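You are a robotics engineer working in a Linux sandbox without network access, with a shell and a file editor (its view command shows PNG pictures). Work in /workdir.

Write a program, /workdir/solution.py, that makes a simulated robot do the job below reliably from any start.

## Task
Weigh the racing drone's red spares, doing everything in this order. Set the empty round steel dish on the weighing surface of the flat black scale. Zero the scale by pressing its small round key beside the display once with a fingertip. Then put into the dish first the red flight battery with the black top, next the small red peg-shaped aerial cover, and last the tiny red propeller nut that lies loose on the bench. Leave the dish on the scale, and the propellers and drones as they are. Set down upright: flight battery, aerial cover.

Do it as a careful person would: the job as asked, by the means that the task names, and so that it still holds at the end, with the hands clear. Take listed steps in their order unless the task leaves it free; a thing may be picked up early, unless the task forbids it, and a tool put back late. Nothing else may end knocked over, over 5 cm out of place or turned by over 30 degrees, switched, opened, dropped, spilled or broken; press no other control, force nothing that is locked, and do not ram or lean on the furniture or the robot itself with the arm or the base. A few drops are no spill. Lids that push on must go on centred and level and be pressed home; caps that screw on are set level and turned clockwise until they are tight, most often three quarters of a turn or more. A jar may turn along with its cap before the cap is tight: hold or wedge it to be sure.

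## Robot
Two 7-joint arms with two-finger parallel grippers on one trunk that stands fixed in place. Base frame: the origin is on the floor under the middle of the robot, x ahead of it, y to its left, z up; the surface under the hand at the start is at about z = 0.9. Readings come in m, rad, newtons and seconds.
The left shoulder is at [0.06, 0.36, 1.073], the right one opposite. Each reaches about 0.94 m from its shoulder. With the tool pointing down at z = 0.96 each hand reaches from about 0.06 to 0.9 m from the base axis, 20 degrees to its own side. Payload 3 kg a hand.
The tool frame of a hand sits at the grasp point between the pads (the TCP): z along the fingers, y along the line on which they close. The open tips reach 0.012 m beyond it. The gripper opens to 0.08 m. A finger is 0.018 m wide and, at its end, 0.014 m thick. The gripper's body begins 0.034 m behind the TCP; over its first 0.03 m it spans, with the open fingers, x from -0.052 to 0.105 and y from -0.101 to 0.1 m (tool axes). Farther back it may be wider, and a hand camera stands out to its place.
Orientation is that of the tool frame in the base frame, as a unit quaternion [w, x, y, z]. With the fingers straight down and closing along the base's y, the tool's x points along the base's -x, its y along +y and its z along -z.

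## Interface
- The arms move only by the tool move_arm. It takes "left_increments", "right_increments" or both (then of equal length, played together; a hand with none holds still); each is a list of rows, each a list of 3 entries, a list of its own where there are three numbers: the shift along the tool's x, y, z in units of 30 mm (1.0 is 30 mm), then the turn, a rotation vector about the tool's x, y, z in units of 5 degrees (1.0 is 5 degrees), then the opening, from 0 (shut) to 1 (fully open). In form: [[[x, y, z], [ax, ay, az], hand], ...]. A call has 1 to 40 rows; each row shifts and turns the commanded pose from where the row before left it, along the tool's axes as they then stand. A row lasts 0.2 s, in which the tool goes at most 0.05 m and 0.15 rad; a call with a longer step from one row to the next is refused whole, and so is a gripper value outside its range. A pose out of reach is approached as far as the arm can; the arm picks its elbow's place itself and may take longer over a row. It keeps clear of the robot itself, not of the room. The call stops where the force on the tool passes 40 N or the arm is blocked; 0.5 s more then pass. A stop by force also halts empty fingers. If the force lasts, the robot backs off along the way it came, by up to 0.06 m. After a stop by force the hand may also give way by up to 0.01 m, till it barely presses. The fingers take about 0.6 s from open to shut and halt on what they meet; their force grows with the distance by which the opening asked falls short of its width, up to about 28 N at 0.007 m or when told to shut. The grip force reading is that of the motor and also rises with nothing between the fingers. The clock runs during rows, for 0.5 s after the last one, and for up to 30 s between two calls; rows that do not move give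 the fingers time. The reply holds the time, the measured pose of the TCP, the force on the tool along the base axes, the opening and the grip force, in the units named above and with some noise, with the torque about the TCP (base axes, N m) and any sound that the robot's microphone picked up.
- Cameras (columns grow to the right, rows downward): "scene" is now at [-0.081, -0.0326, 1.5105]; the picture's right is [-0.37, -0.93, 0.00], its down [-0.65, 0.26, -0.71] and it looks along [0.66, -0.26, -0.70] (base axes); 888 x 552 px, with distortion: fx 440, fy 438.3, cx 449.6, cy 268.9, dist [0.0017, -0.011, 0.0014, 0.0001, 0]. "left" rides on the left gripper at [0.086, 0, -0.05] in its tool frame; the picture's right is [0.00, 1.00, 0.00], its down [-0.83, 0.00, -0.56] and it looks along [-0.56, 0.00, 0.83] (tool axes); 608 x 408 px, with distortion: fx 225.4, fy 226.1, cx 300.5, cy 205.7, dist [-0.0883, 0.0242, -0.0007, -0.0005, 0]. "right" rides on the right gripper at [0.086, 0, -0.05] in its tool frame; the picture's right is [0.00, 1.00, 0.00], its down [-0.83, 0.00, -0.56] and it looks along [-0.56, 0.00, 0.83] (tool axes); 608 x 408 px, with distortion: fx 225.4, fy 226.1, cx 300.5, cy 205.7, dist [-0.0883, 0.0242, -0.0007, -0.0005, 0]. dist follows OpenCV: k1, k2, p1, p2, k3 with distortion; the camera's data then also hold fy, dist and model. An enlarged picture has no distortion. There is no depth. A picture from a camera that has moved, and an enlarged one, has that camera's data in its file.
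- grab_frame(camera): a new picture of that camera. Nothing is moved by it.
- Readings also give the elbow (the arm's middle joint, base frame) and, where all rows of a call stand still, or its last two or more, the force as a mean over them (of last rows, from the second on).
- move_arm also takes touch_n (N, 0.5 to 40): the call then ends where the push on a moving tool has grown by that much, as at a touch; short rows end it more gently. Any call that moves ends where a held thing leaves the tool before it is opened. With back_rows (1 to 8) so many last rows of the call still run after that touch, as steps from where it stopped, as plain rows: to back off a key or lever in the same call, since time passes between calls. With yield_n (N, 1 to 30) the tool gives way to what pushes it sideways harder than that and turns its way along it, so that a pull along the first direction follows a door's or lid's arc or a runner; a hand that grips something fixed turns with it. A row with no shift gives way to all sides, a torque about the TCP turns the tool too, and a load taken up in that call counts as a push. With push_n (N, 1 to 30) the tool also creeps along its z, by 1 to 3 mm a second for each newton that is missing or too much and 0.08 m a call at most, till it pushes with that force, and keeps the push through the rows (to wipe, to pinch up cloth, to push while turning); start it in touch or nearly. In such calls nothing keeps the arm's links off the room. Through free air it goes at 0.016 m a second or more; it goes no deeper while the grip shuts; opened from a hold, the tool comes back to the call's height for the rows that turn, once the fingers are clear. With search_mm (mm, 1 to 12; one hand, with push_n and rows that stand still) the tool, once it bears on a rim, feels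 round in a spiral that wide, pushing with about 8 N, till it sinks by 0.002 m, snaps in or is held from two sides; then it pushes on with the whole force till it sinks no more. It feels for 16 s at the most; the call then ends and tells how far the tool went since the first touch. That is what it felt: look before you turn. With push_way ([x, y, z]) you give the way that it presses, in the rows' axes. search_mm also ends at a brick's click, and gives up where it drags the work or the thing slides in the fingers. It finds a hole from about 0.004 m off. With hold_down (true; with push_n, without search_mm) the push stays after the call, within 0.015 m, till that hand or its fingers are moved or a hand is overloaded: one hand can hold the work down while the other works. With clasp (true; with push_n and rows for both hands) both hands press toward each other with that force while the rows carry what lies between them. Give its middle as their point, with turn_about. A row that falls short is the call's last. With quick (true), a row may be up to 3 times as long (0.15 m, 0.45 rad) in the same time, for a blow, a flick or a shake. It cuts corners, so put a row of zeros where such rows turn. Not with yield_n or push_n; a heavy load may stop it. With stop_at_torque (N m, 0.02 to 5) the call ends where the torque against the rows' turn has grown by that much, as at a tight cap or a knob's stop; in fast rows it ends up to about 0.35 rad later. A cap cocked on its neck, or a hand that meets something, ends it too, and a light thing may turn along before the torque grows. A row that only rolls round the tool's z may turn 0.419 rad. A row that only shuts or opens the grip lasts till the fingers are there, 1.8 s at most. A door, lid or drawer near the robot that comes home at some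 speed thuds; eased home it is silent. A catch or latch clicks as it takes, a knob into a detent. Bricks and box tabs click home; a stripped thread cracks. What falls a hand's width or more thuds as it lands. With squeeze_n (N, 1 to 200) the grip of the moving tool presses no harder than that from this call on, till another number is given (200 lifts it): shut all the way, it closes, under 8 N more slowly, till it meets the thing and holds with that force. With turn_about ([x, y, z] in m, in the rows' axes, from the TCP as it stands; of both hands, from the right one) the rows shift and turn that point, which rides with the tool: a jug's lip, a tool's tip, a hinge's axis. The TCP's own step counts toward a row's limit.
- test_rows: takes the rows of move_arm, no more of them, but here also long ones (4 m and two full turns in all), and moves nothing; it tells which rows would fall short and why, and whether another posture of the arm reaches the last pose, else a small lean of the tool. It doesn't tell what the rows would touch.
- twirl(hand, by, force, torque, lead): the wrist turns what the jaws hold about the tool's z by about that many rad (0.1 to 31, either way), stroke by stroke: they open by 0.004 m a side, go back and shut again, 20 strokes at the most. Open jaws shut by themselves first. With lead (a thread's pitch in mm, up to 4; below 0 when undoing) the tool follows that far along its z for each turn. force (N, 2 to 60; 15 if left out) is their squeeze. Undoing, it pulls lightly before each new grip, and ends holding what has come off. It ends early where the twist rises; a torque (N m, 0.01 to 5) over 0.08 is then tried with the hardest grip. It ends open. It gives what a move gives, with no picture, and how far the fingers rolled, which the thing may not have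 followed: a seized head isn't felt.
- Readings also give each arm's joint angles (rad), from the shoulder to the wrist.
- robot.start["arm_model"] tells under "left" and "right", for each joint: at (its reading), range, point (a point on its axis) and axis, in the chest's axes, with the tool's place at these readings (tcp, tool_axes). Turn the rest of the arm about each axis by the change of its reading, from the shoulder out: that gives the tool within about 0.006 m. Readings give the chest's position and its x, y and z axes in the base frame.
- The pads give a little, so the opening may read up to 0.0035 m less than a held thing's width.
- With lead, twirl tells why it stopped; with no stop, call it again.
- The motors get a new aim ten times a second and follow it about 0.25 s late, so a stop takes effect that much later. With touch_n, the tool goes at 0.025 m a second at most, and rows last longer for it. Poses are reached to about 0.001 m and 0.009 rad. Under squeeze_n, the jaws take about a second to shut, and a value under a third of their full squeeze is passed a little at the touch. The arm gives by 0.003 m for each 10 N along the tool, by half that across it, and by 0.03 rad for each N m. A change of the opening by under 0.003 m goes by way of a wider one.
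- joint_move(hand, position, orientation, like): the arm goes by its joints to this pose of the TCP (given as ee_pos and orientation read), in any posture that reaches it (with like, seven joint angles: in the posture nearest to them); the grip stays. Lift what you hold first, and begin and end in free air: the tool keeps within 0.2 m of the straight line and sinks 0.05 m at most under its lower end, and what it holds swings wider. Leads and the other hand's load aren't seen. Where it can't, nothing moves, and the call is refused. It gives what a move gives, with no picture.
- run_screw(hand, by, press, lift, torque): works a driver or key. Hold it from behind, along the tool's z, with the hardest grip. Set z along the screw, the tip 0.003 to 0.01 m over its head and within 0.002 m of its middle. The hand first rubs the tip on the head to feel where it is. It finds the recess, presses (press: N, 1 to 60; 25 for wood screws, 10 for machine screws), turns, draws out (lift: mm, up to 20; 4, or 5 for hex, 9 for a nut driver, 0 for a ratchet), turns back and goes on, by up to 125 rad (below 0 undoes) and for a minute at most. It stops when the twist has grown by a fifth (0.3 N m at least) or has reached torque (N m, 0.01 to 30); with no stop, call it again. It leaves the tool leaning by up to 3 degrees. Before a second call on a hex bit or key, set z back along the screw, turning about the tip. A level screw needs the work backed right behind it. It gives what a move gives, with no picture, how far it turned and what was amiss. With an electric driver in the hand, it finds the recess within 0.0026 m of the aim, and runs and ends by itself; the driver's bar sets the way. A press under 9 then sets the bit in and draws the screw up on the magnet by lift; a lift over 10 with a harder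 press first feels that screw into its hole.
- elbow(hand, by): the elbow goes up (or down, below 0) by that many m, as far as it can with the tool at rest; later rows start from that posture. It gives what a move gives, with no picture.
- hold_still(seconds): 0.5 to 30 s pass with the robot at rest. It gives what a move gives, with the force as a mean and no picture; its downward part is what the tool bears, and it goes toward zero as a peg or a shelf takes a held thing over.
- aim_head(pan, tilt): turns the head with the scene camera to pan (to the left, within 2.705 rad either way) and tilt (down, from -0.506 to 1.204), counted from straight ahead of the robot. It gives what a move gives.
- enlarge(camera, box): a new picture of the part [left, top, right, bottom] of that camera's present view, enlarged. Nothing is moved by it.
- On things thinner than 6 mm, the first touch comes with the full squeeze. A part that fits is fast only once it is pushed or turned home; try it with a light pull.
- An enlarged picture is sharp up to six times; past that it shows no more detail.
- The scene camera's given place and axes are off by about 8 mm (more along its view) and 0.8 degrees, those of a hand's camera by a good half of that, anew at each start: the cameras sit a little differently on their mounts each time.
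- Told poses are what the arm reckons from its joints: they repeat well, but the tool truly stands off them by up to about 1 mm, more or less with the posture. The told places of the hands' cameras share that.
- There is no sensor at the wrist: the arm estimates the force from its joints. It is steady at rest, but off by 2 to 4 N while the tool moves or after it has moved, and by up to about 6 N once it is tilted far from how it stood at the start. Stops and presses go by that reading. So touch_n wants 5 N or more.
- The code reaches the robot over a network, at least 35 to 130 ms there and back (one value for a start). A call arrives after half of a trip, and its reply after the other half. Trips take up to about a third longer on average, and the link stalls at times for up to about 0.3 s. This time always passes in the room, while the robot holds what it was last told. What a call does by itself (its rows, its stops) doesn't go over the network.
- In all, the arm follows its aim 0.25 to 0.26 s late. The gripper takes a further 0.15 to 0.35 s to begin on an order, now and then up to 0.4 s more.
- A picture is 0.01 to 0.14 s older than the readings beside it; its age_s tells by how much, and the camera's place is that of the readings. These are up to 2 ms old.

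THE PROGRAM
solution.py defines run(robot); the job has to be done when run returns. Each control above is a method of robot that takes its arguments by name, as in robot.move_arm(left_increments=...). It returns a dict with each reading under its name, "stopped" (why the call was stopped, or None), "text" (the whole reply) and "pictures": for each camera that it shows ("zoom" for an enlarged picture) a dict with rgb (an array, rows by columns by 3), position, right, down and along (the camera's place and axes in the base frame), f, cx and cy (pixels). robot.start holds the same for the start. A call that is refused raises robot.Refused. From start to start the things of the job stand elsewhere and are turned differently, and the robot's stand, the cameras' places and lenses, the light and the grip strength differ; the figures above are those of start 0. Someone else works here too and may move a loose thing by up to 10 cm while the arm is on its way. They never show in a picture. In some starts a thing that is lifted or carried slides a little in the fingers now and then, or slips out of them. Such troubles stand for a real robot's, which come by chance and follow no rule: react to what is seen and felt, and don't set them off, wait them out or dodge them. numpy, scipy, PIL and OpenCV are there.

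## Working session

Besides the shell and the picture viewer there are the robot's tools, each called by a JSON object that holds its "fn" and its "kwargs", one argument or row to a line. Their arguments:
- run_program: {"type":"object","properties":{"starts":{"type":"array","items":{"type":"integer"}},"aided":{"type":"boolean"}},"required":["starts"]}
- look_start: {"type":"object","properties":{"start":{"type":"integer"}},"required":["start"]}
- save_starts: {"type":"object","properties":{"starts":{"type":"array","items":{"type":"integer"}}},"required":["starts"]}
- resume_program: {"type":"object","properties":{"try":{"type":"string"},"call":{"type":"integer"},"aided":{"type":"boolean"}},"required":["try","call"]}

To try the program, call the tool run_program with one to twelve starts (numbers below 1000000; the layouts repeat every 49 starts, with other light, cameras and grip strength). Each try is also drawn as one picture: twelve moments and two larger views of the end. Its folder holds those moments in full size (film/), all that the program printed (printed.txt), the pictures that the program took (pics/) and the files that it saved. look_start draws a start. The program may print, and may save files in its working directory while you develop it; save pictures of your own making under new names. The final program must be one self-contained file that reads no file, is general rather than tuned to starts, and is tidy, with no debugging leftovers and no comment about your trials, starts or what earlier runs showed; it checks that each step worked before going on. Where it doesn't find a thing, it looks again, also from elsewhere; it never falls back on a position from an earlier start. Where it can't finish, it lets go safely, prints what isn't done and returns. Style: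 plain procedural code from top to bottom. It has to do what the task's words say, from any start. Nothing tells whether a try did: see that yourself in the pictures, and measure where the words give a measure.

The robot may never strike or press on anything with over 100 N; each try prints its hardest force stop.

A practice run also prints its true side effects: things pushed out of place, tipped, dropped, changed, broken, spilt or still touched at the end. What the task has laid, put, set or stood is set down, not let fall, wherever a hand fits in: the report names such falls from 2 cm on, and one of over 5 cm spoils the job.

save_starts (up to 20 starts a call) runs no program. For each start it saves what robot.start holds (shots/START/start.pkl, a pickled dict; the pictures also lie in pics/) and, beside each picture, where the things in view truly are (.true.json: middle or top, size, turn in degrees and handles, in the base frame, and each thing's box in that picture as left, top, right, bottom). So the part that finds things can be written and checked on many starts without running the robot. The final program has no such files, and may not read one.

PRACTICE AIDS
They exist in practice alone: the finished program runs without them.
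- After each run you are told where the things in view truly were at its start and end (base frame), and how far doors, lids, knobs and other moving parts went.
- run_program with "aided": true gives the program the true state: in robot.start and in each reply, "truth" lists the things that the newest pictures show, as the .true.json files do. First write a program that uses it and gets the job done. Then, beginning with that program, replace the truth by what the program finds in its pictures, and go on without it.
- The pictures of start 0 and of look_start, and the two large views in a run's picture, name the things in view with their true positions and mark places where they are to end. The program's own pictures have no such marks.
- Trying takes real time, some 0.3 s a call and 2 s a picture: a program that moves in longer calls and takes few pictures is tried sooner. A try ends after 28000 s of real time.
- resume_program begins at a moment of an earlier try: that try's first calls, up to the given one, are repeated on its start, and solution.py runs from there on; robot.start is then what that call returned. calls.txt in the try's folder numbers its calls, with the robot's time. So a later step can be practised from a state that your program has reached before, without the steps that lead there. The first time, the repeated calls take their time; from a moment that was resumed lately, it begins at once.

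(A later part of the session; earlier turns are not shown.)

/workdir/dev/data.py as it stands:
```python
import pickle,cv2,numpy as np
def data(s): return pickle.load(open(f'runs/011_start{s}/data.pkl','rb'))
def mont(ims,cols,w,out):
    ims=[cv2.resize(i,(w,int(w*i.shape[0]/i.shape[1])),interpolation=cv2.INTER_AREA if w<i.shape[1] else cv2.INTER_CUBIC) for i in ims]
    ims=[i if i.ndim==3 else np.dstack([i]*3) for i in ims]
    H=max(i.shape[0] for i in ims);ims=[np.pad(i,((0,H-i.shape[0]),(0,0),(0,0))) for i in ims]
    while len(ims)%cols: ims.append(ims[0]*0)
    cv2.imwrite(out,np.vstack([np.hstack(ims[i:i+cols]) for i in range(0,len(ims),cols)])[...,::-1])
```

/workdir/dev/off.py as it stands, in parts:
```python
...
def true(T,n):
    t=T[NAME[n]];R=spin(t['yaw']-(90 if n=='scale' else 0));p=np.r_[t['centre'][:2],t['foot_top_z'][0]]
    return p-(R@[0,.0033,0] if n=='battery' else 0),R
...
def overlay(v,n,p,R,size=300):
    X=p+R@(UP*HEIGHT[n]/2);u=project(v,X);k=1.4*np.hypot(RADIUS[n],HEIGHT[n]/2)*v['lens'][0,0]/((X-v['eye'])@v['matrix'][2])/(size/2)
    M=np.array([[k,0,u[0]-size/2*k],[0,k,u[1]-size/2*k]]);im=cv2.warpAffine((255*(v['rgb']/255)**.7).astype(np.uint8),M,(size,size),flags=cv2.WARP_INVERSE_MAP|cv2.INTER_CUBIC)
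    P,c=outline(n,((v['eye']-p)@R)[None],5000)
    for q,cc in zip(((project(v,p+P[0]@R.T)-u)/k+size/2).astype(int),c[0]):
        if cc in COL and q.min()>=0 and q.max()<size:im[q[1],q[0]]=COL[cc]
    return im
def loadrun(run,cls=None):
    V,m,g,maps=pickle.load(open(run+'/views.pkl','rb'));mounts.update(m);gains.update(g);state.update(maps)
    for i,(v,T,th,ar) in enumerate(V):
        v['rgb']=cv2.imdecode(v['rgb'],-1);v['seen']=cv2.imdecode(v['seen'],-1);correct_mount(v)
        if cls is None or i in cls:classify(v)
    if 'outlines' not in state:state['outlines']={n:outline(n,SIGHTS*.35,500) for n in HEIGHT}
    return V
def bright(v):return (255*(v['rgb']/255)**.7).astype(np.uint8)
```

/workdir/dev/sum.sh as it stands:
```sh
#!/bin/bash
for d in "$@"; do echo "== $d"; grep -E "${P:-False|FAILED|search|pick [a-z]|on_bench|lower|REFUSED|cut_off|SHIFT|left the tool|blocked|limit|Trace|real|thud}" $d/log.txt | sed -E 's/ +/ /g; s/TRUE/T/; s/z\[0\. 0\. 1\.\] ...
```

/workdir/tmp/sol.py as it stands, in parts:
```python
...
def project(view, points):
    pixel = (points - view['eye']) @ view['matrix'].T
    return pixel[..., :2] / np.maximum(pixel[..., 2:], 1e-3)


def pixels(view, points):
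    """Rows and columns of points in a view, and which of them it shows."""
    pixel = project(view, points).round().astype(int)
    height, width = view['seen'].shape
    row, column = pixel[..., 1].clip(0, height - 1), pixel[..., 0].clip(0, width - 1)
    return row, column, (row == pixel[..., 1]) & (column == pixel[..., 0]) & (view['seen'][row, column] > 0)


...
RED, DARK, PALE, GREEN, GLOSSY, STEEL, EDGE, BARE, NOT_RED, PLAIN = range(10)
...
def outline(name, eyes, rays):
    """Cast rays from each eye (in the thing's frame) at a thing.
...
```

{"fn": "run_program", "kwargs": {
  "starts": [9,3,5,25,8,39],
  "aided": true
}}

```text
start 9: the program ran to its end; ended at 695 s after 413 calls; force stops 0; side effects: none; picture: runs/031_start9/film.png
truly, at the start (base frame, m): steel parts dish middle [0.42, -0.22, 0.921], turned -90.0 degrees; kitchen scale pan top [0.382, 0.06, 0.918], turned 90.0 degrees; kitchen scale tare button middle [0.474, 0.109, 0.919], slid to -0.0 (shut 0.0, open 0.002); flight battery middle [0.555, -0.222, 0.939], turned 21.0 degrees; dish top [0.42, -0.22, 0.914], turned -90.0 degrees; aerial cover middle [0.877, 0.024, 0.914], turned -90.0 degrees; propeller nut middle [0.427, -0.076, 0.903], turned -90.0 degrees; propeller nut middle [0.471, 0.202, 1.072], turned -90.0 degrees; research drone rear right motor middle [0.471, 0.202, 1.054], turned to -0.0 degrees (shut 0.0, open 360.0); propeller nut middle [0.549, -0.325, 0.993], turned -90.0 degrees; large clockwise propeller middle [0.567, -0.333, 0.986], turned -22.0 degrees; survey drone front left motor middle [0.549, -0.325, 0.976], turned to 0.0 degrees (shut 0.0, open 360.0); survey drone middle [0.461, -0.478, 1.004], turned -90.0 degrees; propeller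 nut middle [0.3, 0.283, 1.072], turned -90.0 degrees; propeller nut middle [0.705, 0.302, 1.07], turned -90.0 degrees; propeller nut middle [0.339, -0.342, 0.993], turned -90.0 degrees
truly, at the end (base frame, m): steel parts dish middle [0.385, 0.06, 0.939], turned -63.0 degrees; kitchen scale pan top [0.382, 0.06, 0.918], turned 90.0 degrees; kitchen scale tare button middle [0.474, 0.109, 0.919], slid to -0.0 (shut 0.0, open 0.002); flight battery middle [0.36, 0.082, 0.971], turned 60.0 degrees; dish top [0.385, 0.06, 0.932], turned -63.0 degrees; aerial cover middle [0.416, 0.043, 0.946], turned -130.0 degrees; propeller nut middle [0.374, 0.025, 0.935], turned -120.0 degrees; propeller nut middle [0.43, 0.512, 1.072], turned -90.0 degrees; research drone front left motor middle [0.43, 0.512, 1.054], turned to -0.0 degrees (shut 0.0, open 360.0); usb plug middle [0.348, 0.452, 1.019], turned -122.0 degrees; research drone rear left motor middle [0.595, 0.422, 1.054], turned to -0.0 degrees (shut 0.0, open 360.0); usb plug middle [0.325, 0.436, 1.017], turned -122.0 degrees; propeller nut middle [0.3, 0.283, 1.072], turned -90.0 degrees; usb plug middle [0.312, 0.419, 1.016], turned -122.0 degrees; research drone middle [0.448, 0.357, 1.032], turned -90.0 degrees; research drone front right motor middle [0.3, 0.283, 1.054], turned to -0.0 degrees (shut 0.0, open 360.0)
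truly, parts that move: kitchen scale tare button slides from 0 (shut) to 2 (open) mm: -0 at the start, -0 to 2 on the way, -0 at the end; research drone rear right motor turns from 0 (shut) to 360 (open) degrees: -0 at the start, -0 to -0 on the way, -0 at the end; survey drone front left motor turns from 0 (shut) to 360 (open) degrees: 0 at the start, 0 to 0 on the way, 0 at the end; research drone front left motor turns from 0 (shut) to 360 (open) degrees: -0 at the start, -0 to -0 on the way, -0 at the end; research drone rear left motor turns from 0 (shut) to 360 (open) degrees: -0 at the start, -0 to -0 on the way, -0 at the end; research drone front right motor turns from 0 (shut) to 360 (open) degrees: -0 at the start, -0 to -0 on the way, -0 at the end; second research drone front right motor turns from 0 (shut) to 360 (open) degrees: -0 at the start, -0 to -0 on the way, -0 at the end; far racing drone front left motor turns from 0 (shut) to 360 (open) degrees: -0 at the start, -0 to -0 on the way, -0 at the end
The cover slipped from the fingers.
The nut slipped from the fingers.

start 3: the program ran to its end; ended at 570 s after 308 calls; force stops 0; side effects: none; picture: runs/031_start3/film.png
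truly, at the start (base frame, m): steel parts dish middle [0.419, -0.131, 0.921], turned 171.0 degrees; kitchen scale pan top [0.432, 0.11, 0.918], turned 90.0 degrees; kitchen scale tare button middle [0.524, 0.158, 0.919], slid to -0.0 (shut 0.0, open 0.002); flight battery middle [0.653, -0.2, 0.939], turned 148.0 degrees; dish top [0.419, -0.131, 0.914], turned 171.0 degrees; aerial cover middle [0.927, 0.073, 0.914], turned -90.0 degrees; propeller nut middle [0.477, -0.026, 0.903], turned -90.0 degrees; propeller nut middle [0.521, 0.251, 1.072], turned -90.0 degrees; research drone rear right motor middle [0.521, 0.251, 1.054], turned to -0.0 degrees (shut 0.0, open 360.0); propeller nut middle [0.598, -0.275, 0.993], turned -90.0 degrees; large clockwise propeller middle [0.616, -0.283, 0.986], turned -22.0 degrees; survey drone front left motor middle [0.598, -0.275, 0.976], turned to 0.0 degrees (shut 0.0, open 360.0); propeller nut middle [0.389, -0.293, 0.993], turned -90.0 degrees; large anticlockwise propeller middle [0.372, -0.303, 0.986], turned -150.0 degrees; survey drone front right motor middle [0.389, -0.293, 0.976], turned to 0.0 degrees (shut 0.0, open 360.0); propeller nut middle [0.755, 0.352, 1.07], turned -90.0 degrees
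truly, at the end (base frame, m): steel parts dish middle [0.434, 0.111, 0.939], turned -178.0 degrees; kitchen scale pan top [0.432, 0.11, 0.918], turned 90.0 degrees; flight battery middle [0.411, 0.131, 0.971], turned -171.0 degrees; dish top [0.434, 0.111, 0.932], turned -178.0 degrees; aerial cover middle [0.927, 0.073, 0.914], turned -90.0 degrees; propeller nut middle [0.477, -0.026, 0.903], turned -90.0 degrees; propeller nut middle [0.48, 0.562, 1.072], turned -90.0 degrees; propeller nut middle [0.35, 0.333, 1.072], turned -90.0 degrees; research drone front left motor middle [0.48, 0.562, 1.054], turned to -0.0 degrees (shut 0.0, open 360.0); research drone front right motor middle [0.35, 0.333, 1.054], turned to -0.0 degrees (shut 0.0, open 360.0); usb plug middle [0.398, 0.502, 1.019], turned -122.0 degrees; usb plug middle [0.375, 0.486, 1.017], turned -122.0 degrees; usb plug middle [0.362, 0.469, 1.016], turned -122.0 degrees; usb cable middle [0.337, 0.445, 1.006]; research drone middle [0.499, 0.407, 1.032], turned -90.0 degrees; propeller nut middle [0.521, 0.251, 1.072], turned -90.0 degrees
truly, parts that move: kitchen scale tare button slides from 0 (shut) to 2 (open) mm: -0 at the start, -0 to 1.5 on the way, -0 at the end; research drone rear right motor turns from 0 (shut) to 360 (open) degrees: -0 at the start, -0 to -0 on the way, -0 at the end; survey drone front left motor turns from 0 (shut) to 360 (open) degrees: 0 at the start, 0 to 0 on the way, 0 at the end; survey drone front right motor turns from 0 (shut) to 360 (open) degrees: 0 at the start, 0 to 0 on the way, 0 at the end; research drone front left motor turns from 0 (shut) to 360 (open) degrees: -0 at the start, -0 to -0 on the way, -0 at the end; research drone front right motor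 turns from 0 (shut) to 360 (open) degrees: -0 at the start, -0 to -0 on the way, -0 at the end; research drone rear left motor turns from 0 (shut) to 360 (open) degrees: -0 at the start, -0 to -0 on the way, -0 at the end; second research drone front right motor turns from 0 (shut) to 360 (open) degrees: -0 at the start, -0 to -0 on the way, -0 at the end
Stopped because the battery is nowhere to be seen. Not done: battery into the dish, cover into the dish, nut into the dish.

start 5: the program ran to its end; ended at 506 s after 309 calls; force stops 0; side effects: none; picture: runs/031_start5/film.png
truly, at the start (base frame, m): steel parts dish middle [0.37, -0.22, 0.921], turned -90.0 degrees; kitchen scale pan top [0.332, 0.06, 0.918], turned 90.0 degrees; kitchen scale tare button middle [0.424, 0.109, 0.919], slid to -0.0 (shut 0.0, open 0.002); flight battery middle [0.492, -0.231, 0.939], turned -68.0 degrees; dish top [0.37, -0.22, 0.914], turned -90.0 degrees; aerial cover middle [0.827, 0.024, 0.914], turned -90.0 degrees; propeller nut middle [0.377, -0.076, 0.903], turned -90.0 degrees; propeller nut middle [0.421, 0.201, 1.072], turned -90.0 degrees; research drone rear right motor middle [0.421, 0.201, 1.054], turned to -0.0 degrees (shut 0.0, open 360.0); large clockwise propeller middle [0.517, -0.333, 0.986], turned -22.0 degrees; survey drone front left motor middle [0.499, -0.325, 0.976], turned to 0.0 degrees (shut 0.0, open 360.0); propeller nut middle [0.655, 0.302, 1.07], turned -90.0 degrees; second research drone front right motor middle [0.655, 0.302, 1.052], turned to -0.0 degrees (shut 0.0, open 360.0); propeller nut middle [0.813, -0.208, 0.936], turned -90.0 degrees; sensor frame middle [0.715, -0.593, 0.953], turned -90.0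 degrees; propeller nut middle [0.637, -0.159, 0.936], turned -90.0 degrees
truly, at the end (base frame, m): steel parts dish middle [0.33, 0.057, 0.939], turned -67.0 degrees; kitchen scale pan top [0.332, 0.06, 0.918], turned 90.0 degrees; kitchen scale tare button middle [0.424, 0.109, 0.919], slid to -0.0 (shut 0.0, open 0.002); flight battery middle [0.307, 0.075, 0.971], turned -31.0 degrees; dish top [0.33, 0.057, 0.932], turned -67.0 degrees; aerial cover middle [0.363, 0.076, 0.946], turned -146.0 degrees; propeller nut middle [0.332, 0.022, 0.935], turned -103.0 degrees; propeller nut middle [0.382, 0.512, 1.072], turned -90.0 degrees; research drone front left motor middle [0.382, 0.512, 1.054], turned to 0.0 degrees (shut 0.0, open 360.0); propeller nut middle [0.546, 0.421, 1.072], turned -90.0 degrees; research drone rear left motor middle [0.546, 0.421, 1.054], turned to 0.0 degrees (shut 0.0, open 360.0); usb plug middle [0.299, 0.452, 1.019], turned -122.0 degrees; research drone middle [0.399, 0.356, 1.032], turned -90.0 degrees; usb cable middle [0.317, 0.473, 1.004]; usb plug middle [0.276, 0.436, 1.017], turned -122.0 degrees; propeller nut middle [0.251, 0.282, 1.072], turned -90.0 degrees
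truly, parts that move: kitchen scale tare button slides from 0 (shut) to 2 (open) mm: -0 at the start, -0 to 1.5 on the way, -0 at the end; research drone rear right motor turns from 0 (shut) to 360 (open) degrees: -0 at the start, -0 to -0 on the way, -0 at the end; survey drone front left motor turns from 0 (shut) to 360 (open) degrees: 0 at the start, 0 to 0 on the way, 0 at the end; second research drone front right motor turns from 0 (shut) to 360 (open) degrees: -0 at the start, -0 to -0 on the way, -0 at the end; research drone front left motor turns from 0 (shut) to 360 (open) degrees: 0 at the start, 0 to 0 on the way, 0 at the end; research drone rear left motor turns from 0 (shut) to 360 (open) degrees: 0 at the start, 0 to 0 on the way, 0 at the end; research drone front right motor turns from 0 (shut) to 360 (open) degrees: -0 at the start, -0 to -0 on the way, -0 at the end; far racing drone front left motor turns from 0 (shut) to 360 (open) degrees: -0 at the start, -0 to -0 on the way, -0 at the end
The cover slipped from the fingers.
The nut slipped from the fingers.

start 25: the program ran to its end; ended at 520 s after 343 calls; force stops 0; side effects: none; picture: runs/031_start25/film.png
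truly, at the start (base frame, m): steel parts dish middle [0.47, -0.22, 0.921], turned -90.0 degrees; kitchen scale pan top [0.432, 0.06, 0.918], turned 90.0 degrees; kitchen scale tare button middle [0.524, 0.108, 0.919], slid to -0.0 (shut 0.0, open 0.002); flight battery middle [0.647, -0.245, 0.939], turned -5.0 degrees; dish top [0.47, -0.22, 0.914], turned -90.0 degrees; aerial cover middle [0.927, 0.023, 0.914], turned -90.0 degrees; propeller nut middle [0.477, -0.076, 0.903], turned -90.0 degrees; propeller nut middle [0.521, 0.201, 1.072], turned -90.0 degrees; research drone rear right motor middle [0.521, 0.201, 1.054], turned to -0.0 degrees (shut 0.0, open 360.0); propeller nut middle [0.755, 0.302, 1.07], turned -90.0 degrees; second research drone front right motor middle [0.755, 0.302, 1.052], turned to -0.0 degrees (shut 0.0, open 360.0); propeller nut middle [0.389, -0.343, 0.993], turned -90.0 degrees; large anticlockwise propeller middle [0.372, -0.353, 0.986], turned -150.0 degrees; survey drone front right motor middle [0.389, -0.343, 0.976], turned to 0.0 degrees (shut 0.0, open 360.0); propeller nut middle [0.598, -0.325, 0.993], turned -90.0 degrees; propeller nut middle [0.645, 0.422, 1.072], turned -90.0 degrees
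truly, at the end (base frame, m): steel parts dish middle [0.434, 0.061, 0.939], turned -55.0 degrees; kitchen scale pan top [0.432, 0.06, 0.918], turned 90.0 degrees; kitchen scale tare button middle [0.524, 0.108, 0.919], slid to -0.0 (shut 0.0, open 0.002); flight battery middle [0.41, 0.088, 0.971], turned 41.0 degrees; dish top [0.434, 0.061, 0.932], turned -55.0 degrees; aerial cover middle [0.466, 0.045, 0.946], turned -90.0 degrees; propeller nut middle [0.435, 0.024, 0.935], turned -104.0 degrees; propeller nut middle [0.48, 0.512, 1.072], turned -90.0 degrees; research drone front left motor middle [0.48, 0.512, 1.054], turned to -0.0 degrees (shut 0.0, open 360.0); usb plug middle [0.398, 0.452, 1.019], turned -122.0 degrees; propeller nut middle [0.35, 0.283, 1.072], turned -90.0 degrees; usb plug middle [0.375, 0.436, 1.017], turned -122.0 degrees; usb plug middle [0.362, 0.419, 1.016], turned -122.0 degrees; research drone front right motor middle [0.35, 0.283, 1.054], turned to -0.0 degrees (shut 0.0, open 360.0); usb cable middle [0.337, 0.395, 1.006]; usb cable middle [0.359, 0.459, 0.997]
truly, parts that move: kitchen scale tare button slides from 0 (shut) to 2 (open) mm: -0 at the start, -0 to 2 on the way, -0 at the end; research drone rear right motor turns from 0 (shut) to 360 (open) degrees: -0 at the start, -0 to -0 on the way, -0 at the end; second research drone front right motor turns from 0 (shut) to 360 (open) degrees: -0 at the start, -0 to -0 on the way, -0 at the end; survey drone front right motor turns from 0 (shut) to 360 (open) degrees: 0 at the start, 0 to 0 on the way, 0 at the end; survey drone front left motor turns from 0 (shut) to 360 (open) degrees: 0 at the start, 0 to 0 on the way, 0 at the end; research drone front left motor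 turns from 0 (shut) to 360 (open) degrees: -0 at the start, -0 to -0 on the way, -0 at the end; research drone front right motor turns from 0 (shut) to 360 (open) degrees: -0 at the start, -0 to -0 on the way, -0 at the end; research drone rear left motor turns from 0 (shut) to 360 (open) degrees: -0 at the start, -0 to -0 on the way, -0 at the end
The cover slipped from the fingers.
The nut slipped from the fingers.

start 8: the program ran to its end; ended at 521 s after 318 calls; force stops 0; side effects: none; picture: runs/031_start8/film.png
truly, at the start (base frame, m): steel parts dish middle [0.42, -0.27, 0.921], turned -90.0 degrees; kitchen scale pan top [0.382, 0.01, 0.918], turned 90.0 degrees; kitchen scale tare button middle [0.474, 0.058, 0.919], slid to -0.0 (shut 0.0, open 0.002); flight battery middle [0.563, -0.284, 0.939], turned 116.0 degrees; dish top [0.42, -0.27, 0.914], turned -90.0 degrees; aerial cover middle [0.877, -0.027, 0.914], turned -90.0 degrees; propeller nut middle [0.427, -0.126, 0.903], turned -90.0 degrees; propeller nut middle [0.471, 0.151, 1.072], turned -90.0 degrees; research drone rear right motor middle [0.471, 0.151, 1.054], turned to -0.0 degrees (shut 0.0, open 360.0); propeller nut middle [0.548, -0.375, 0.993], turned -90.0 degrees; large clockwise propeller middle [0.566, -0.383, 0.986], turned -22.0 degrees; propeller nut middle [0.705, 0.252, 1.07], turned -90.0 degrees; survey drone middle [0.461, -0.529, 1.004], turned -90.0 degrees; survey drone front left motor middle [0.548, -0.375, 0.976], turned to 0.0 degrees (shut 0.0, open 360.0); second research drone front right motor middle [0.705, 0.252, 1.052], turned to -0.0 degrees (shut 0.0, open 360.0); propeller nut middle [0.339, -0.393, 0.993], turned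 -90.0 degrees
truly, at the end (base frame, m): steel parts dish middle [0.382, 0.01, 0.939], turned -55.0 degrees; kitchen scale pan top [0.382, 0.01, 0.918], turned 90.0 degrees; kitchen scale tare button middle [0.474, 0.058, 0.919], slid to -0.0 (shut 0.0, open 0.002); flight battery middle [0.352, 0.021, 0.971], turned 157.0 degrees; dish top [0.382, 0.01, 0.932], turned -55.0 degrees; aerial cover middle [0.41, -0.009, 0.946], turned 74.0 degrees; propeller nut middle [0.373, -0.024, 0.936], turned 137.0 degrees; propeller nut middle [0.43, 0.462, 1.072], turned -90.0 degrees; research drone front left motor middle [0.43, 0.462, 1.054], turned to -0.0 degrees (shut 0.0, open 360.0); usb plug middle [0.348, 0.402, 1.019], turned -122.0 degrees; usb plug middle [0.325, 0.386, 1.017], turned -122.0 degrees; usb plug middle [0.312, 0.369, 1.016], turned -122.0 degrees; propeller nut middle [0.339, -0.393, 0.993], turned -90.0 degrees; usb cable middle [0.309, 0.409, 0.997]; large anticlockwise propeller middle [0.322, -0.403, 0.986], turned -150.0 degrees; research drone middle [0.449, 0.307, 1.032], turned -90.0 degrees
truly, parts that move: kitchen scale tare button slides from 0 (shut) to 2 (open) mm: -0 at the start, -0 to 1.4 on the way, -0 at the end; research drone rear right motor turns from 0 (shut) to 360 (open) degrees: -0 at the start, -0 to -0 on the way, -0 at the end; survey drone front left motor turns from 0 (shut) to 360 (open) degrees: 0 at the start, 0 to 0 on the way, 0 at the end; second research drone front right motor turns from 0 (shut) to 360 (open) degrees: -0 at the start, -0 to -0 on the way, -0 at the end; research drone front left motor turns from 0 (shut) to 360 (open) degrees: -0 at the start, -0 to -0 on the way, -0 at the end; survey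 drone front right motor turns from 0 (shut) to 360 (open) degrees: 0 at the start, 0 to 0 on the way, 0 at the end; research drone rear left motor turns from 0 (shut) to 360 (open) degrees: -0 at the start, -0 to -0 on the way, -0 at the end; research drone front right motor turns from 0 (shut) to 360 (open) degrees: -0 at the start, -0 to -0 on the way, -0 at the end
The cover slipped from the fingers.
The nut slipped from the fingers.

start 39: the program ran to its end; ended at 848 s after 499 calls; force stops 0; side effects: aerial mount tipped; picture: runs/031_start39/film.png
truly, at the start (base frame, m): steel parts dish middle [0.47, -0.27, 0.921], turned -90.0 degrees; kitchen scale pan top [0.432, 0.01, 0.918], turned 90.0 degrees; kitchen scale tare button middle [0.524, 0.059, 0.919], slid to -0.0 (shut 0.0, open 0.002); flight battery middle [0.602, -0.282, 0.939], turned -49.0 degrees; dish top [0.47, -0.27, 0.914], turned -90.0 degrees; aerial cover middle [0.927, -0.026, 0.914], turned -90.0 degrees; propeller nut middle [0.477, -0.126, 0.903], turned -90.0 degrees; propeller nut middle [0.599, -0.375, 0.993], turned -90.0 degrees; large clockwise propeller middle [0.617, -0.383, 0.986], turned -22.0 degrees; survey drone front left motor middle [0.599, -0.375, 0.976], turned to 0.0 degrees (shut 0.0, open 360.0); propeller nut middle [0.35, 0.233, 1.072], turned -90.0 degrees; research drone front right motor middle [0.35, 0.233, 1.054], turned to -0.0 degrees (shut 0.0, open 360.0); propeller nut middle [0.521, 0.152, 1.072], turned -90.0 degrees; research drone rear right motor middle [0.521, 0.152, 1.054], turned to -0.0 degrees (shut 0.0, open 360.0); large anticlockwise propeller middle [0.372, -0.403, 0.986], turned -150.0 degrees;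 survey drone front right motor middle [0.389, -0.392, 0.976], turned to 0.0 degrees (shut 0.0, open 360.0)
truly, at the end (base frame, m): steel parts dish middle [0.427, 0.011, 0.939], turned -58.0 degrees; kitchen scale pan top [0.432, 0.01, 0.918], turned 90.0 degrees; kitchen scale tare button middle [0.524, 0.059, 0.919], slid to -0.0 (shut 0.0, open 0.002); flight battery middle [0.395, 0.027, 0.971], turned 5.0 degrees; dish top [0.427, 0.011, 0.932], turned -58.0 degrees; aerial cover middle [0.428, -0.038, 0.942], turned 124.0 degrees; propeller nut middle [0.477, -0.126, 0.903], turned -90.0 degrees; propeller nut middle [0.48, 0.462, 1.072], turned -90.0 degrees; research drone front left motor middle [0.48, 0.462, 1.054], turned to -0.0 degrees (shut 0.0, open 360.0); usb plug middle [0.398, 0.402, 1.019], turned -122.0 degrees; usb plug middle [0.375, 0.386, 1.017], turned -122.0 degrees; usb plug middle [0.362, 0.369, 1.016], turned -122.0 degrees; usb cable middle [0.359, 0.409, 0.997]; propeller nut middle [0.35, 0.233, 1.072], turned -90.0 degrees; propeller nut middle [0.389, -0.392, 0.993], turned -90.0 degrees; usb cable middle [0.337, 0.345, 1.006]
truly, parts that move: kitchen scale tare button slides from 0 (shut) to 2 (open) mm: -0 at the start, -0 to 1.5 on the way, -0 at the end; survey drone front left motor turns from 0 (shut) to 360 (open) degrees: 0 at the start, 0 to 0 on the way, 0 at the end; research drone front right motor turns from 0 (shut) to 360 (open) degrees: -0 at the start, -0 to -0 on the way, -0 at the end; research drone rear right motor turns from 0 (shut) to 360 (open) degrees: -0 at the start, -0 to -0 on the way, -0 at the end; survey drone front right motor turns from 0 (shut) to 360 (open) degrees: 0 at the start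, 0 to 0 on the way, 0 at the end; research drone front left motor turns from 0 (shut) to 360 (open) degrees: -0 at the start, -0 to -0 on the way, -0 at the end; research drone rear left motor turns from 0 (shut) to 360 (open) degrees: -0 at the start, -0 to -0 on the way, -0 at the end; second research drone front right motor turns from 0 (shut) to 360 (open) degrees: -0 at the start, -0 to -0 on the way, -0 at the end
The cover slipped from the fingers.
Stopped because the cover does not get to its place. Not done: cover into the dish, nut into the dish.
```

```bash
cd /workdir && grep -h 'accept -> battery' runs/031_start3/log.txt | cut -c1-150; for f in runs/03[01]*/log.txt; do echo $f $(grep 'accept -> battery' $f | awk '{printf "%s ", $6}') '| dish' $(grep 'accept -> dish' $f | awk '{printf "%s ", $6}'); done; dev/sum.sh runs/031_start39 | sed -n 7,60p
```

```text
  101 accept -> battery True 0.75 [ 0.653 -0.198  0.937] z[0. 0. 1.] yaw 145 TRUE [0.653, -0.2, 0.939] yaw 148.0 tilt 0 foot 0.9
  191 accept -> battery True 0.64 [ 0.655 -0.198  0.937] z[0. 0. 1.] yaw 150 TRUE [0.653, -0.2, 0.939] yaw 148.0 tilt 0 foot 0.9
  195 accept -> battery True 0.59 [ 0.654 -0.199  0.937] z[0. 0. 1.] yaw 148 TRUE [0.653, -0.2, 0.939] yaw 148.0 tilt 0 foot 0.9
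  219 accept -> battery False 0.43 [0.411 0.134 0.969] z[0. 0. 1.] yaw 9 TRUE [0.411, 0.131, 0.971] yaw -171.0 tilt 0 foot 0.932
  236 accept -> battery False 0.47 [0.411 0.133 0.969] z[0. 0. 1.] yaw 6 TRUE [0.411, 0.131, 0.971] yaw -171.0 tilt 0 foot 0.932
  258 accept -> battery False 0.50 [0.411 0.132 0.969] z[0. 0. 1.] yaw 9 TRUE [0.411, 0.131, 0.971] yaw -171.0 tilt 0 foot 0.932
  279 accept -> battery False 0.35 [0.473 0.125 0.951] z[-0.4 -0.9  0. ] yaw -97 TRUE [0.411, 0.131, 0.971] yaw -171.0 tilt 0 foot 0.932
  301 accept -> battery True 0.56 [0.429 0.136 0.951] z[0.9 0.4 0. ] yaw 40 TRUE [0.411, 0.131, 0.971] yaw -171.0 tilt 0 foot 0.932
  338 accept -> battery False 0.41 [0.411 0.135 0.969] z[0. 0. 1.] yaw 9 TRUE [0.411, 0.131, 0.971] yaw -171.0 tilt 0 foot 0.932
  358 accept -> battery False 0.43 [0.41  0.134 0.969] z[0. 0. 1.] yaw 7 TRUE [0.411, 0.131, 0.971] yaw -171.0 tilt 0 foot 0.932
  379 accept -> battery False 0.29 [0.779 0.155 0.919] z[-0.3  1.   0. ] yaw 102 TRUE [0.411, 0.131, 0.971] yaw -171.0 tilt 0 foot 0.932
  406 accept -> battery False 0.34 [0.41  0.131 0.951] z[ 0.1 -1.   0. ] yaw 8 TRUE [0.411, 0.131, 0.971] yaw -171.0 tilt 0 foot 0.932
  431 accept -> battery False 0.28 [ 0.472 -0.008  0.937] z[0. 0. 1.] yaw 65 TRUE [0.411, 0.131, 0.971] yaw -171.0 tilt 0 foot 0.932
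  453 accept -> battery False 0.36 [0.893 0.055 0.937] z[0. 0. 1.] yaw 127 TRUE [0.411, 0.131, 0.971] yaw -171.0 tilt 0 foot 0.932
  478 accept -> battery False 0.29 [ 0.347 -0.281  0.937] z[0. 0. 1.] yaw 102 TRUE [0.411, 0.131, 0.971] yaw -171.0 tilt 0 foot 0.932
  505 accept -> battery False 0.34 [0.795 0.096 0.919] z[-0.3 -0.9  0. ] yaw -94 TRUE [0.411, 0.131, 0.971] yaw -171.0 tilt 0 foot 0.932
  535 accept -> battery False 0.30 [ 0.596 -0.281  0.937] z[0. 0. 1.] yaw 67 TRUE [0.411, 0.131, 0.971] yaw -171.0 tilt 0 foot 0.932
  565 accept -> battery False 0.19 [ 0.887 -0.103  0.919] z[-1.   0.1  0. ] yaw -95 TRUE [0.411, 0.131, 0.971] yaw -171.0 tilt 0 foot 0.932
runs/030_start0/log.txt 0.79 0.75 0.68 0.47 0.51 0.41 | dish 0.71 0.75 0.72 0.63
runs/030_start12/log.txt 0.76 0.76 0.78 0.37 0.55 0.44 | dish 0.70 0.75 0.66 0.68 0.68 0.57
runs/030_start15/log.txt 0.76 | dish 0.69
runs/030_start17/log.txt 0.75 0.73 0.74 0.51 0.56 | dish 0.69 0.70 0.58 0.68 0.68 0.56
runs/030_start3/log.txt 0.76 0.55 0.61 0.45 0.51 0.47 | dish 0.72 0.68 0.65 0.59
runs/030_start35/log.txt 0.75 0.67 0.68 0.36 0.50 0.52 0.50 | dish 0.71 0.66 0.70 0.52 0.60
runs/030_start4/log.txt 0.73 0.76 0.72 0.74 0.74 0.81 0.79 0.74 0.72 0.78 0.72 0.66 0.37 0.59 0.48 | dish 0.68 0.71 0.60 0.56
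runs/030_start9/log.txt 0.77 0.81 0.85 0.37 0.54 0.50 | dish 0.70 0.76 0.70 0.59
runs/031_start25/log.txt 0.73 0.75 0.79 0.40 0.55 0.55 | dish 0.66 0.71 0.64 0.57
runs/031_start3/log.txt 0.75 0.64 0.59 0.43 0.47 0.50 0.35 0.56 0.41 0.43 0.29 0.34 0.28 0.36 0.29 0.34 0.30 0.19 | dish 0.72 0.63 0.66 0.56
runs/031_start39/log.txt 0.77 0.75 0.74 0.51 | dish 0.70 0.70 0.65 0.59
runs/031_start5/log.txt 0.69 0.68 0.67 0.37 0.52 0.48 | dish 0.71 0.78 0.68 0.61
runs/031_start8/log.txt 0.79 0.74 0.77 0.33 0.56 0.58 | dish 0.70 0.69 0.67 0.56
runs/031_start9/log.txt 0.77 0.75 0.79 0.61 0.50 | dish 0.70 0.66 0.71 0.53
 220 lower [185 288 276 89 47 34 25 14]
 231 search battery
 248 pick cover r [0.9238, -0.0285, 0.9256] y-158 l52 b6 s-1 [132 67 27 16 21 21 8 4]
 280 put on_bench
 291 lower [187 268 211 77 55 64 15 9]
 302 pick cover r [0.6305, -0.2374, 0.92] y5 l26 b0 s0 [179 202 154 134 112 74 36 6]
 331 travel -> FAILED r [0.4627, -0.0003, 0.9763] y-15 l26 b0 s0
 331 put -> False
 331 search cover
 350 pick cover r [0.4204, -0.0409, 0.948] y-40 l40 b0 s0 [188 271 251 205 88 47 7 -1]
 366 pick -> False
 366 search cover
 386 pick cover r [0.4202, -0.0406, 0.948] y-39 l40 b0 s0 [188 271 250 204 88 47 7 -1]
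 401 pick -> False
 401 search cover
 423 pick cover r [0.4198, -0.0404, 0.948] y-39 l39 b-0 s0 [188 271 252 204 88 48 8 -1]
 437 pick -> False
 437 search cover
 457 pick cover r [0.4202, -0.0404, 0.948] y-38 l39 b0 s0 [188 271 251 203 88 47 7 -1]
 471 pick -> False
 471 search cover
 493 pick cover r [0.4209, -0.0405, 0.948] y-37 l39 b0 s0 [188 271 250 202 89 48 8 -1]
 508 pick -> False
 508 search cover
 530 pick cover r [0.4208, -0.0401, 0.948] y-36 l38 b0 s0 [188 271 251 200 90 49 8 -1]
 545 pick -> False
 545 search cover
 566 pick cover r [0.4204, -0.0399, 0.948] y-36 l37 b0 s0 [188 271 252 200 91 50 8 -1]
 581 pick -> False
 581 search cover
 602 pick cover r [0.421, -0.0396, 0.948] y-34 l36 b0 s0 [188 271 252 198 92 51 9 -1]
 616 pick -> False
 616 search cover
 638 pick cover r [0.4214, -0.0395, 0.948] y-33 l36 b0 s0 [188 271 251 196 93 52 9 -1]
 652 pick -> False
 652 search cover
 673 pick cover r [0.4213, -0.0399, 0.948] y-35 l37 b0 s0 [188 271 250 198 91 50 8 -1]
 687 pick -> False
 687 search cover
 709 pick cover r [0.4223, -0.0389, 0.947] y108 l-16 b0 s0 [187 267 283 198 180 59 4 -1]
 725 pick -> False
 725 search cover
 741 pick cover r [0.4212, -0.0398, 0.948] y-34 l37 b0 s0 [188 271 251 198 92 51 9 -1]
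 755 pick -> False
 755 search cover
 777 pick cover r [0.4221, -0.039, 0.9471] y108 l-16 b-0 s0 [187 267 283 199 179 60 5 -1]
 794 pick -> False
 794 search cover
 810 pick cover r [0.4221, -0.0387, 0.9469] y108 l-15 b0 s0 [187 267 283 198 180 58 3 -1]
 826 pick -> False
 826 search cover
 848 real 931 cpu 95
```

```bash
cd /workdir && grep -E 'snap ->|accept -> battery' runs/031_start3/log.txt | sed -n '42,72p' | awk '{printf "%s %s %s | ", $4,$5,$6}'; cat > dev/m15.py <<'E'
from off import *
r=sys.argv[1];n=sys.argv[2];ids=[int(a) for a in sys.argv[3:]]
V=loadrun('runs/'+r,ids);a=[];b=[]
for i in ids:
    v,T=V[i][:2];p,R=true(T,n);a.append(overlay(v,n,p,R,240))
    w=dict(v,rgb=v['classes'][...,[RED,PLAIN,DARK]].copy());b.append(overlay(w,n,p,R,240))
    P,c=outline(n,((v['eye']-p)@R)[None],3000);row,col,sh=pixels(v,p+P[0]@R.T)
    print(i,{int(k):'%d %.2f'%((sh&(c[0]==k)).sum(),v['classes'][row,col,k][sh&(c[0]==k)].mean()/255) for k in np.unique(c) if k>=0})
cv2.imwrite('tmp/map.png',np.vstack([np.hstack(a),np.hstack(b)])[...,::-1])
E
python dev/m15.py 031_start3 battery 45 46 47 48 49
```

```text
view 40 right | view 41 right | battery True 0.64 | view 42 right | battery True 0.59 | view 43 right | view 44 scene | view 45 right | battery False 0.43 | view 46 right | view 47 right | view 48 right | view 49 scene | battery False 0.47 | view 50 right | view 51 right | view 52 right | view 53 scene | battery False 0.50 | view 54 right | view 55 right | view 56 right | view 57 scene | battery False 0.35 | view 58 right | view 59 right | view 60 right | view 61 scene | battery True 0.56 | view 62 left | view 63 left | 45 {0: '80 0.78', 1: '785 0.84', 2: '266 0.78', 9: '471 0.72'}
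46 {0: '157 0.76', 1: '724 0.79', 9: '421 0.80'}
47 {0: '29 0.59', 1: '760 0.82', 2: '108 0.77', 9: '435 0.63'}
48 {0: '154 0.96', 1: '724 0.79', 9: '423 0.78'}
49 {0: '622 0.97', 1: '464 0.80', 2: '39 0.24', 9: '442 0.63'}
```

View /workdir/tmp/map.png

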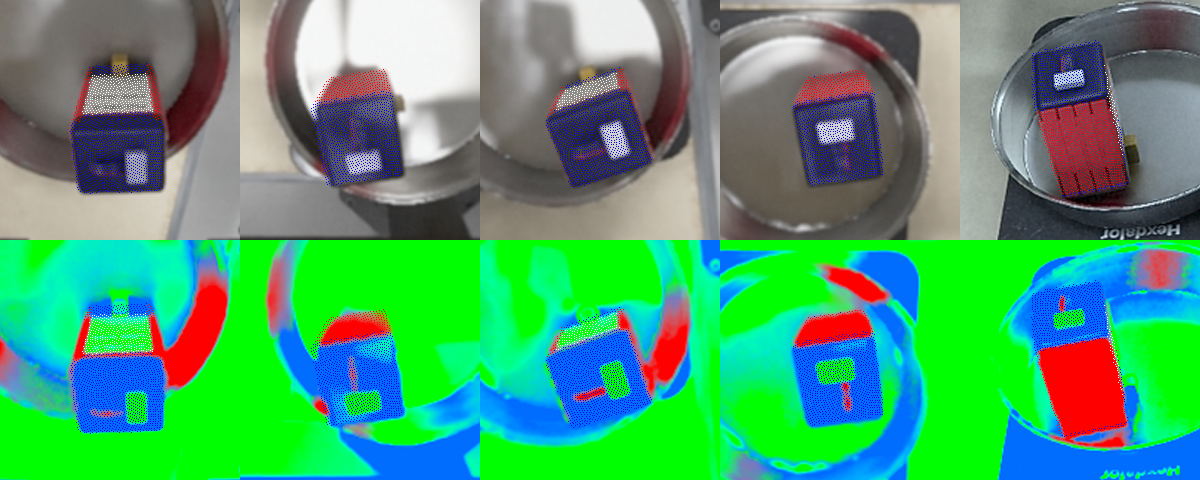

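```bash
cd /workdir && grep -E '^ +(3[56][0-9]|7[12][0-9]) ' runs/031_start39/log.txt | grep -v route | sed -E 's/ +/ /g' | cut -c1-170; python - <<'E'
import sys;sys.path.insert(0,'dev')
from off import *
import re
L=open('runs/031_start39/log.txt').read()
ids=[int(m[2]) for m in re.finditer(r'(\d+) snap -> view (\d+)',L) if 335<int(m[1])<366][-5:]
V=loadrun('runs/031_start39',ids);th=V[ids[-1]][2]
cv2.imwrite('tmp/map.png',np.hstack([overlay(V[i][0],'dish',th['dish'][0]+[0,0,0],np.eye(3),400) if 0 else cv2.resize(cv2.getRectSubPix(bright(V[i][0]),(160,160),tuple(project(V[i][0],th['cover'][0]).tolist())),(320,320),interpolation=2) for i in ids[:2]+ids[-2:]])[...,::-1])
E
```

```text
 350 snap -> view 59 right
 350 snap -> view 60 scene
 350 accept -> cover True 0.77 [ 0.426 -0.04 0.942] z[-1. -0.1 -0.2] yaw 5 TRUE [0.426, -0.04, 0.942] yaw 117.0 tilt 101 foot 0.922
 350 plan_transfer -> cover -0.83 of -0.83
 350 pick cover r [0.4204, -0.0409, 0.948] y-40 l40 b0 s0 [188 271 251 205 88 47 7 -1]
 357 #223 m r [0.4212, -0.042, 1.0298] y-40 l39 b0 s0 sw-0 q4 2.22 gap 0.038 F [-0.5, 0.7, -0.2] 
 357 travel -> ok
 358 snap -> view 61 right
 358 accept -> cover True 0.76 [ 0.426 -0.04 0.942] z[-1. -0.1 -0.2] yaw 4 TRUE [0.426, -0.04, 0.942] yaw 117.0 tilt 101 foot 0.922
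 361 #226 m r [0.4198, -0.0409, 0.9804] y-40 l40 b-0 s0 sw2 q4 2.25 gap 0.038 F [-0.9, 1.2, -0.5] 
 362 snap -> view 62 right
 362 accept -> cover True 0.78 [ 0.426 -0.04 0.942] z[-1. -0.1 -0.2] yaw 4 TRUE [0.426, -0.04, 0.942] yaw 117.0 tilt 101 foot 0.922
 364 #229 m r [0.4202, -0.0411, 0.9753] y-40 l40 b-0 s0 sw3 q4 2.25 gap 0.038 F [-1.2, -0.5, 1.6] stopped in row 4 (right hand): the force on the tool changed by as much 
 365 #230 m r [0.4202, -0.0411, 0.9753] y-40 l40 b-0 s0 sw3 q4 2.25 gap 0.0381 F [-1.1, -0.4, 1.2] 
 366 #231 m r [0.4203, -0.0416, 0.9788] y-39 l40 b-0 s0 sw2 q4 2.25 gap 0.038 F [-2.8, 0.0, -3.5] 
 366 pick -> False
 366 search cover
 716 #421 m r [0.4222, -0.0389, 1.0291] y109 l-16 b-0 s0 sw2 q4 2.41 gap 0.038 F [-1.3, 1.2, -2.4] 
 716 travel -> ok
 718 snap -> view 121 right
 718 accept -> cover True 0.71 [ 0.427 -0.038 0.942] z[-1. -0.1 -0.2] yaw 8 TRUE [0.427, -0.038, 0.942] yaw 123.0 tilt 101 foot 0.922
 721 #424 m r [0.421, -0.0388, 0.9786] y108 l-16 b0 s0 sw1 q4 2.46 gap 0.038 F [-1.5, 1.3, -0.3] 
 722 snap -> view 122 right
 724 #427 m r [0.4213, -0.0388, 0.974] y108 l-16 b0 s0 sw1 q4 2.47 gap 0.038 F [0.2, -0.3, 1.0] stopped in row 4 (right hand): the force on the tool changed by as much as
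 725 #428 m r [0.4212, -0.0388, 0.974] y108 l-16 b0 s0 sw1 q4 2.47 gap 0.038 F [0.2, -0.5, 0.9] 
 725 #429 m r [0.4213, -0.0391, 0.978] y108 l-16 b0 s0 sw1 q4 2.46 gap 0.038 F [0.1, 0.1, -2.9] 
 725 pick -> False
 725 search cover
 729 #430 m r [0.4064, -0.0382, 1.0519] y-180 l14 b-0 s0 sw4 q4 2.49 gap 0.038 F [-0.2, 0.0, -2.8] 
 729 travel -> ok
```

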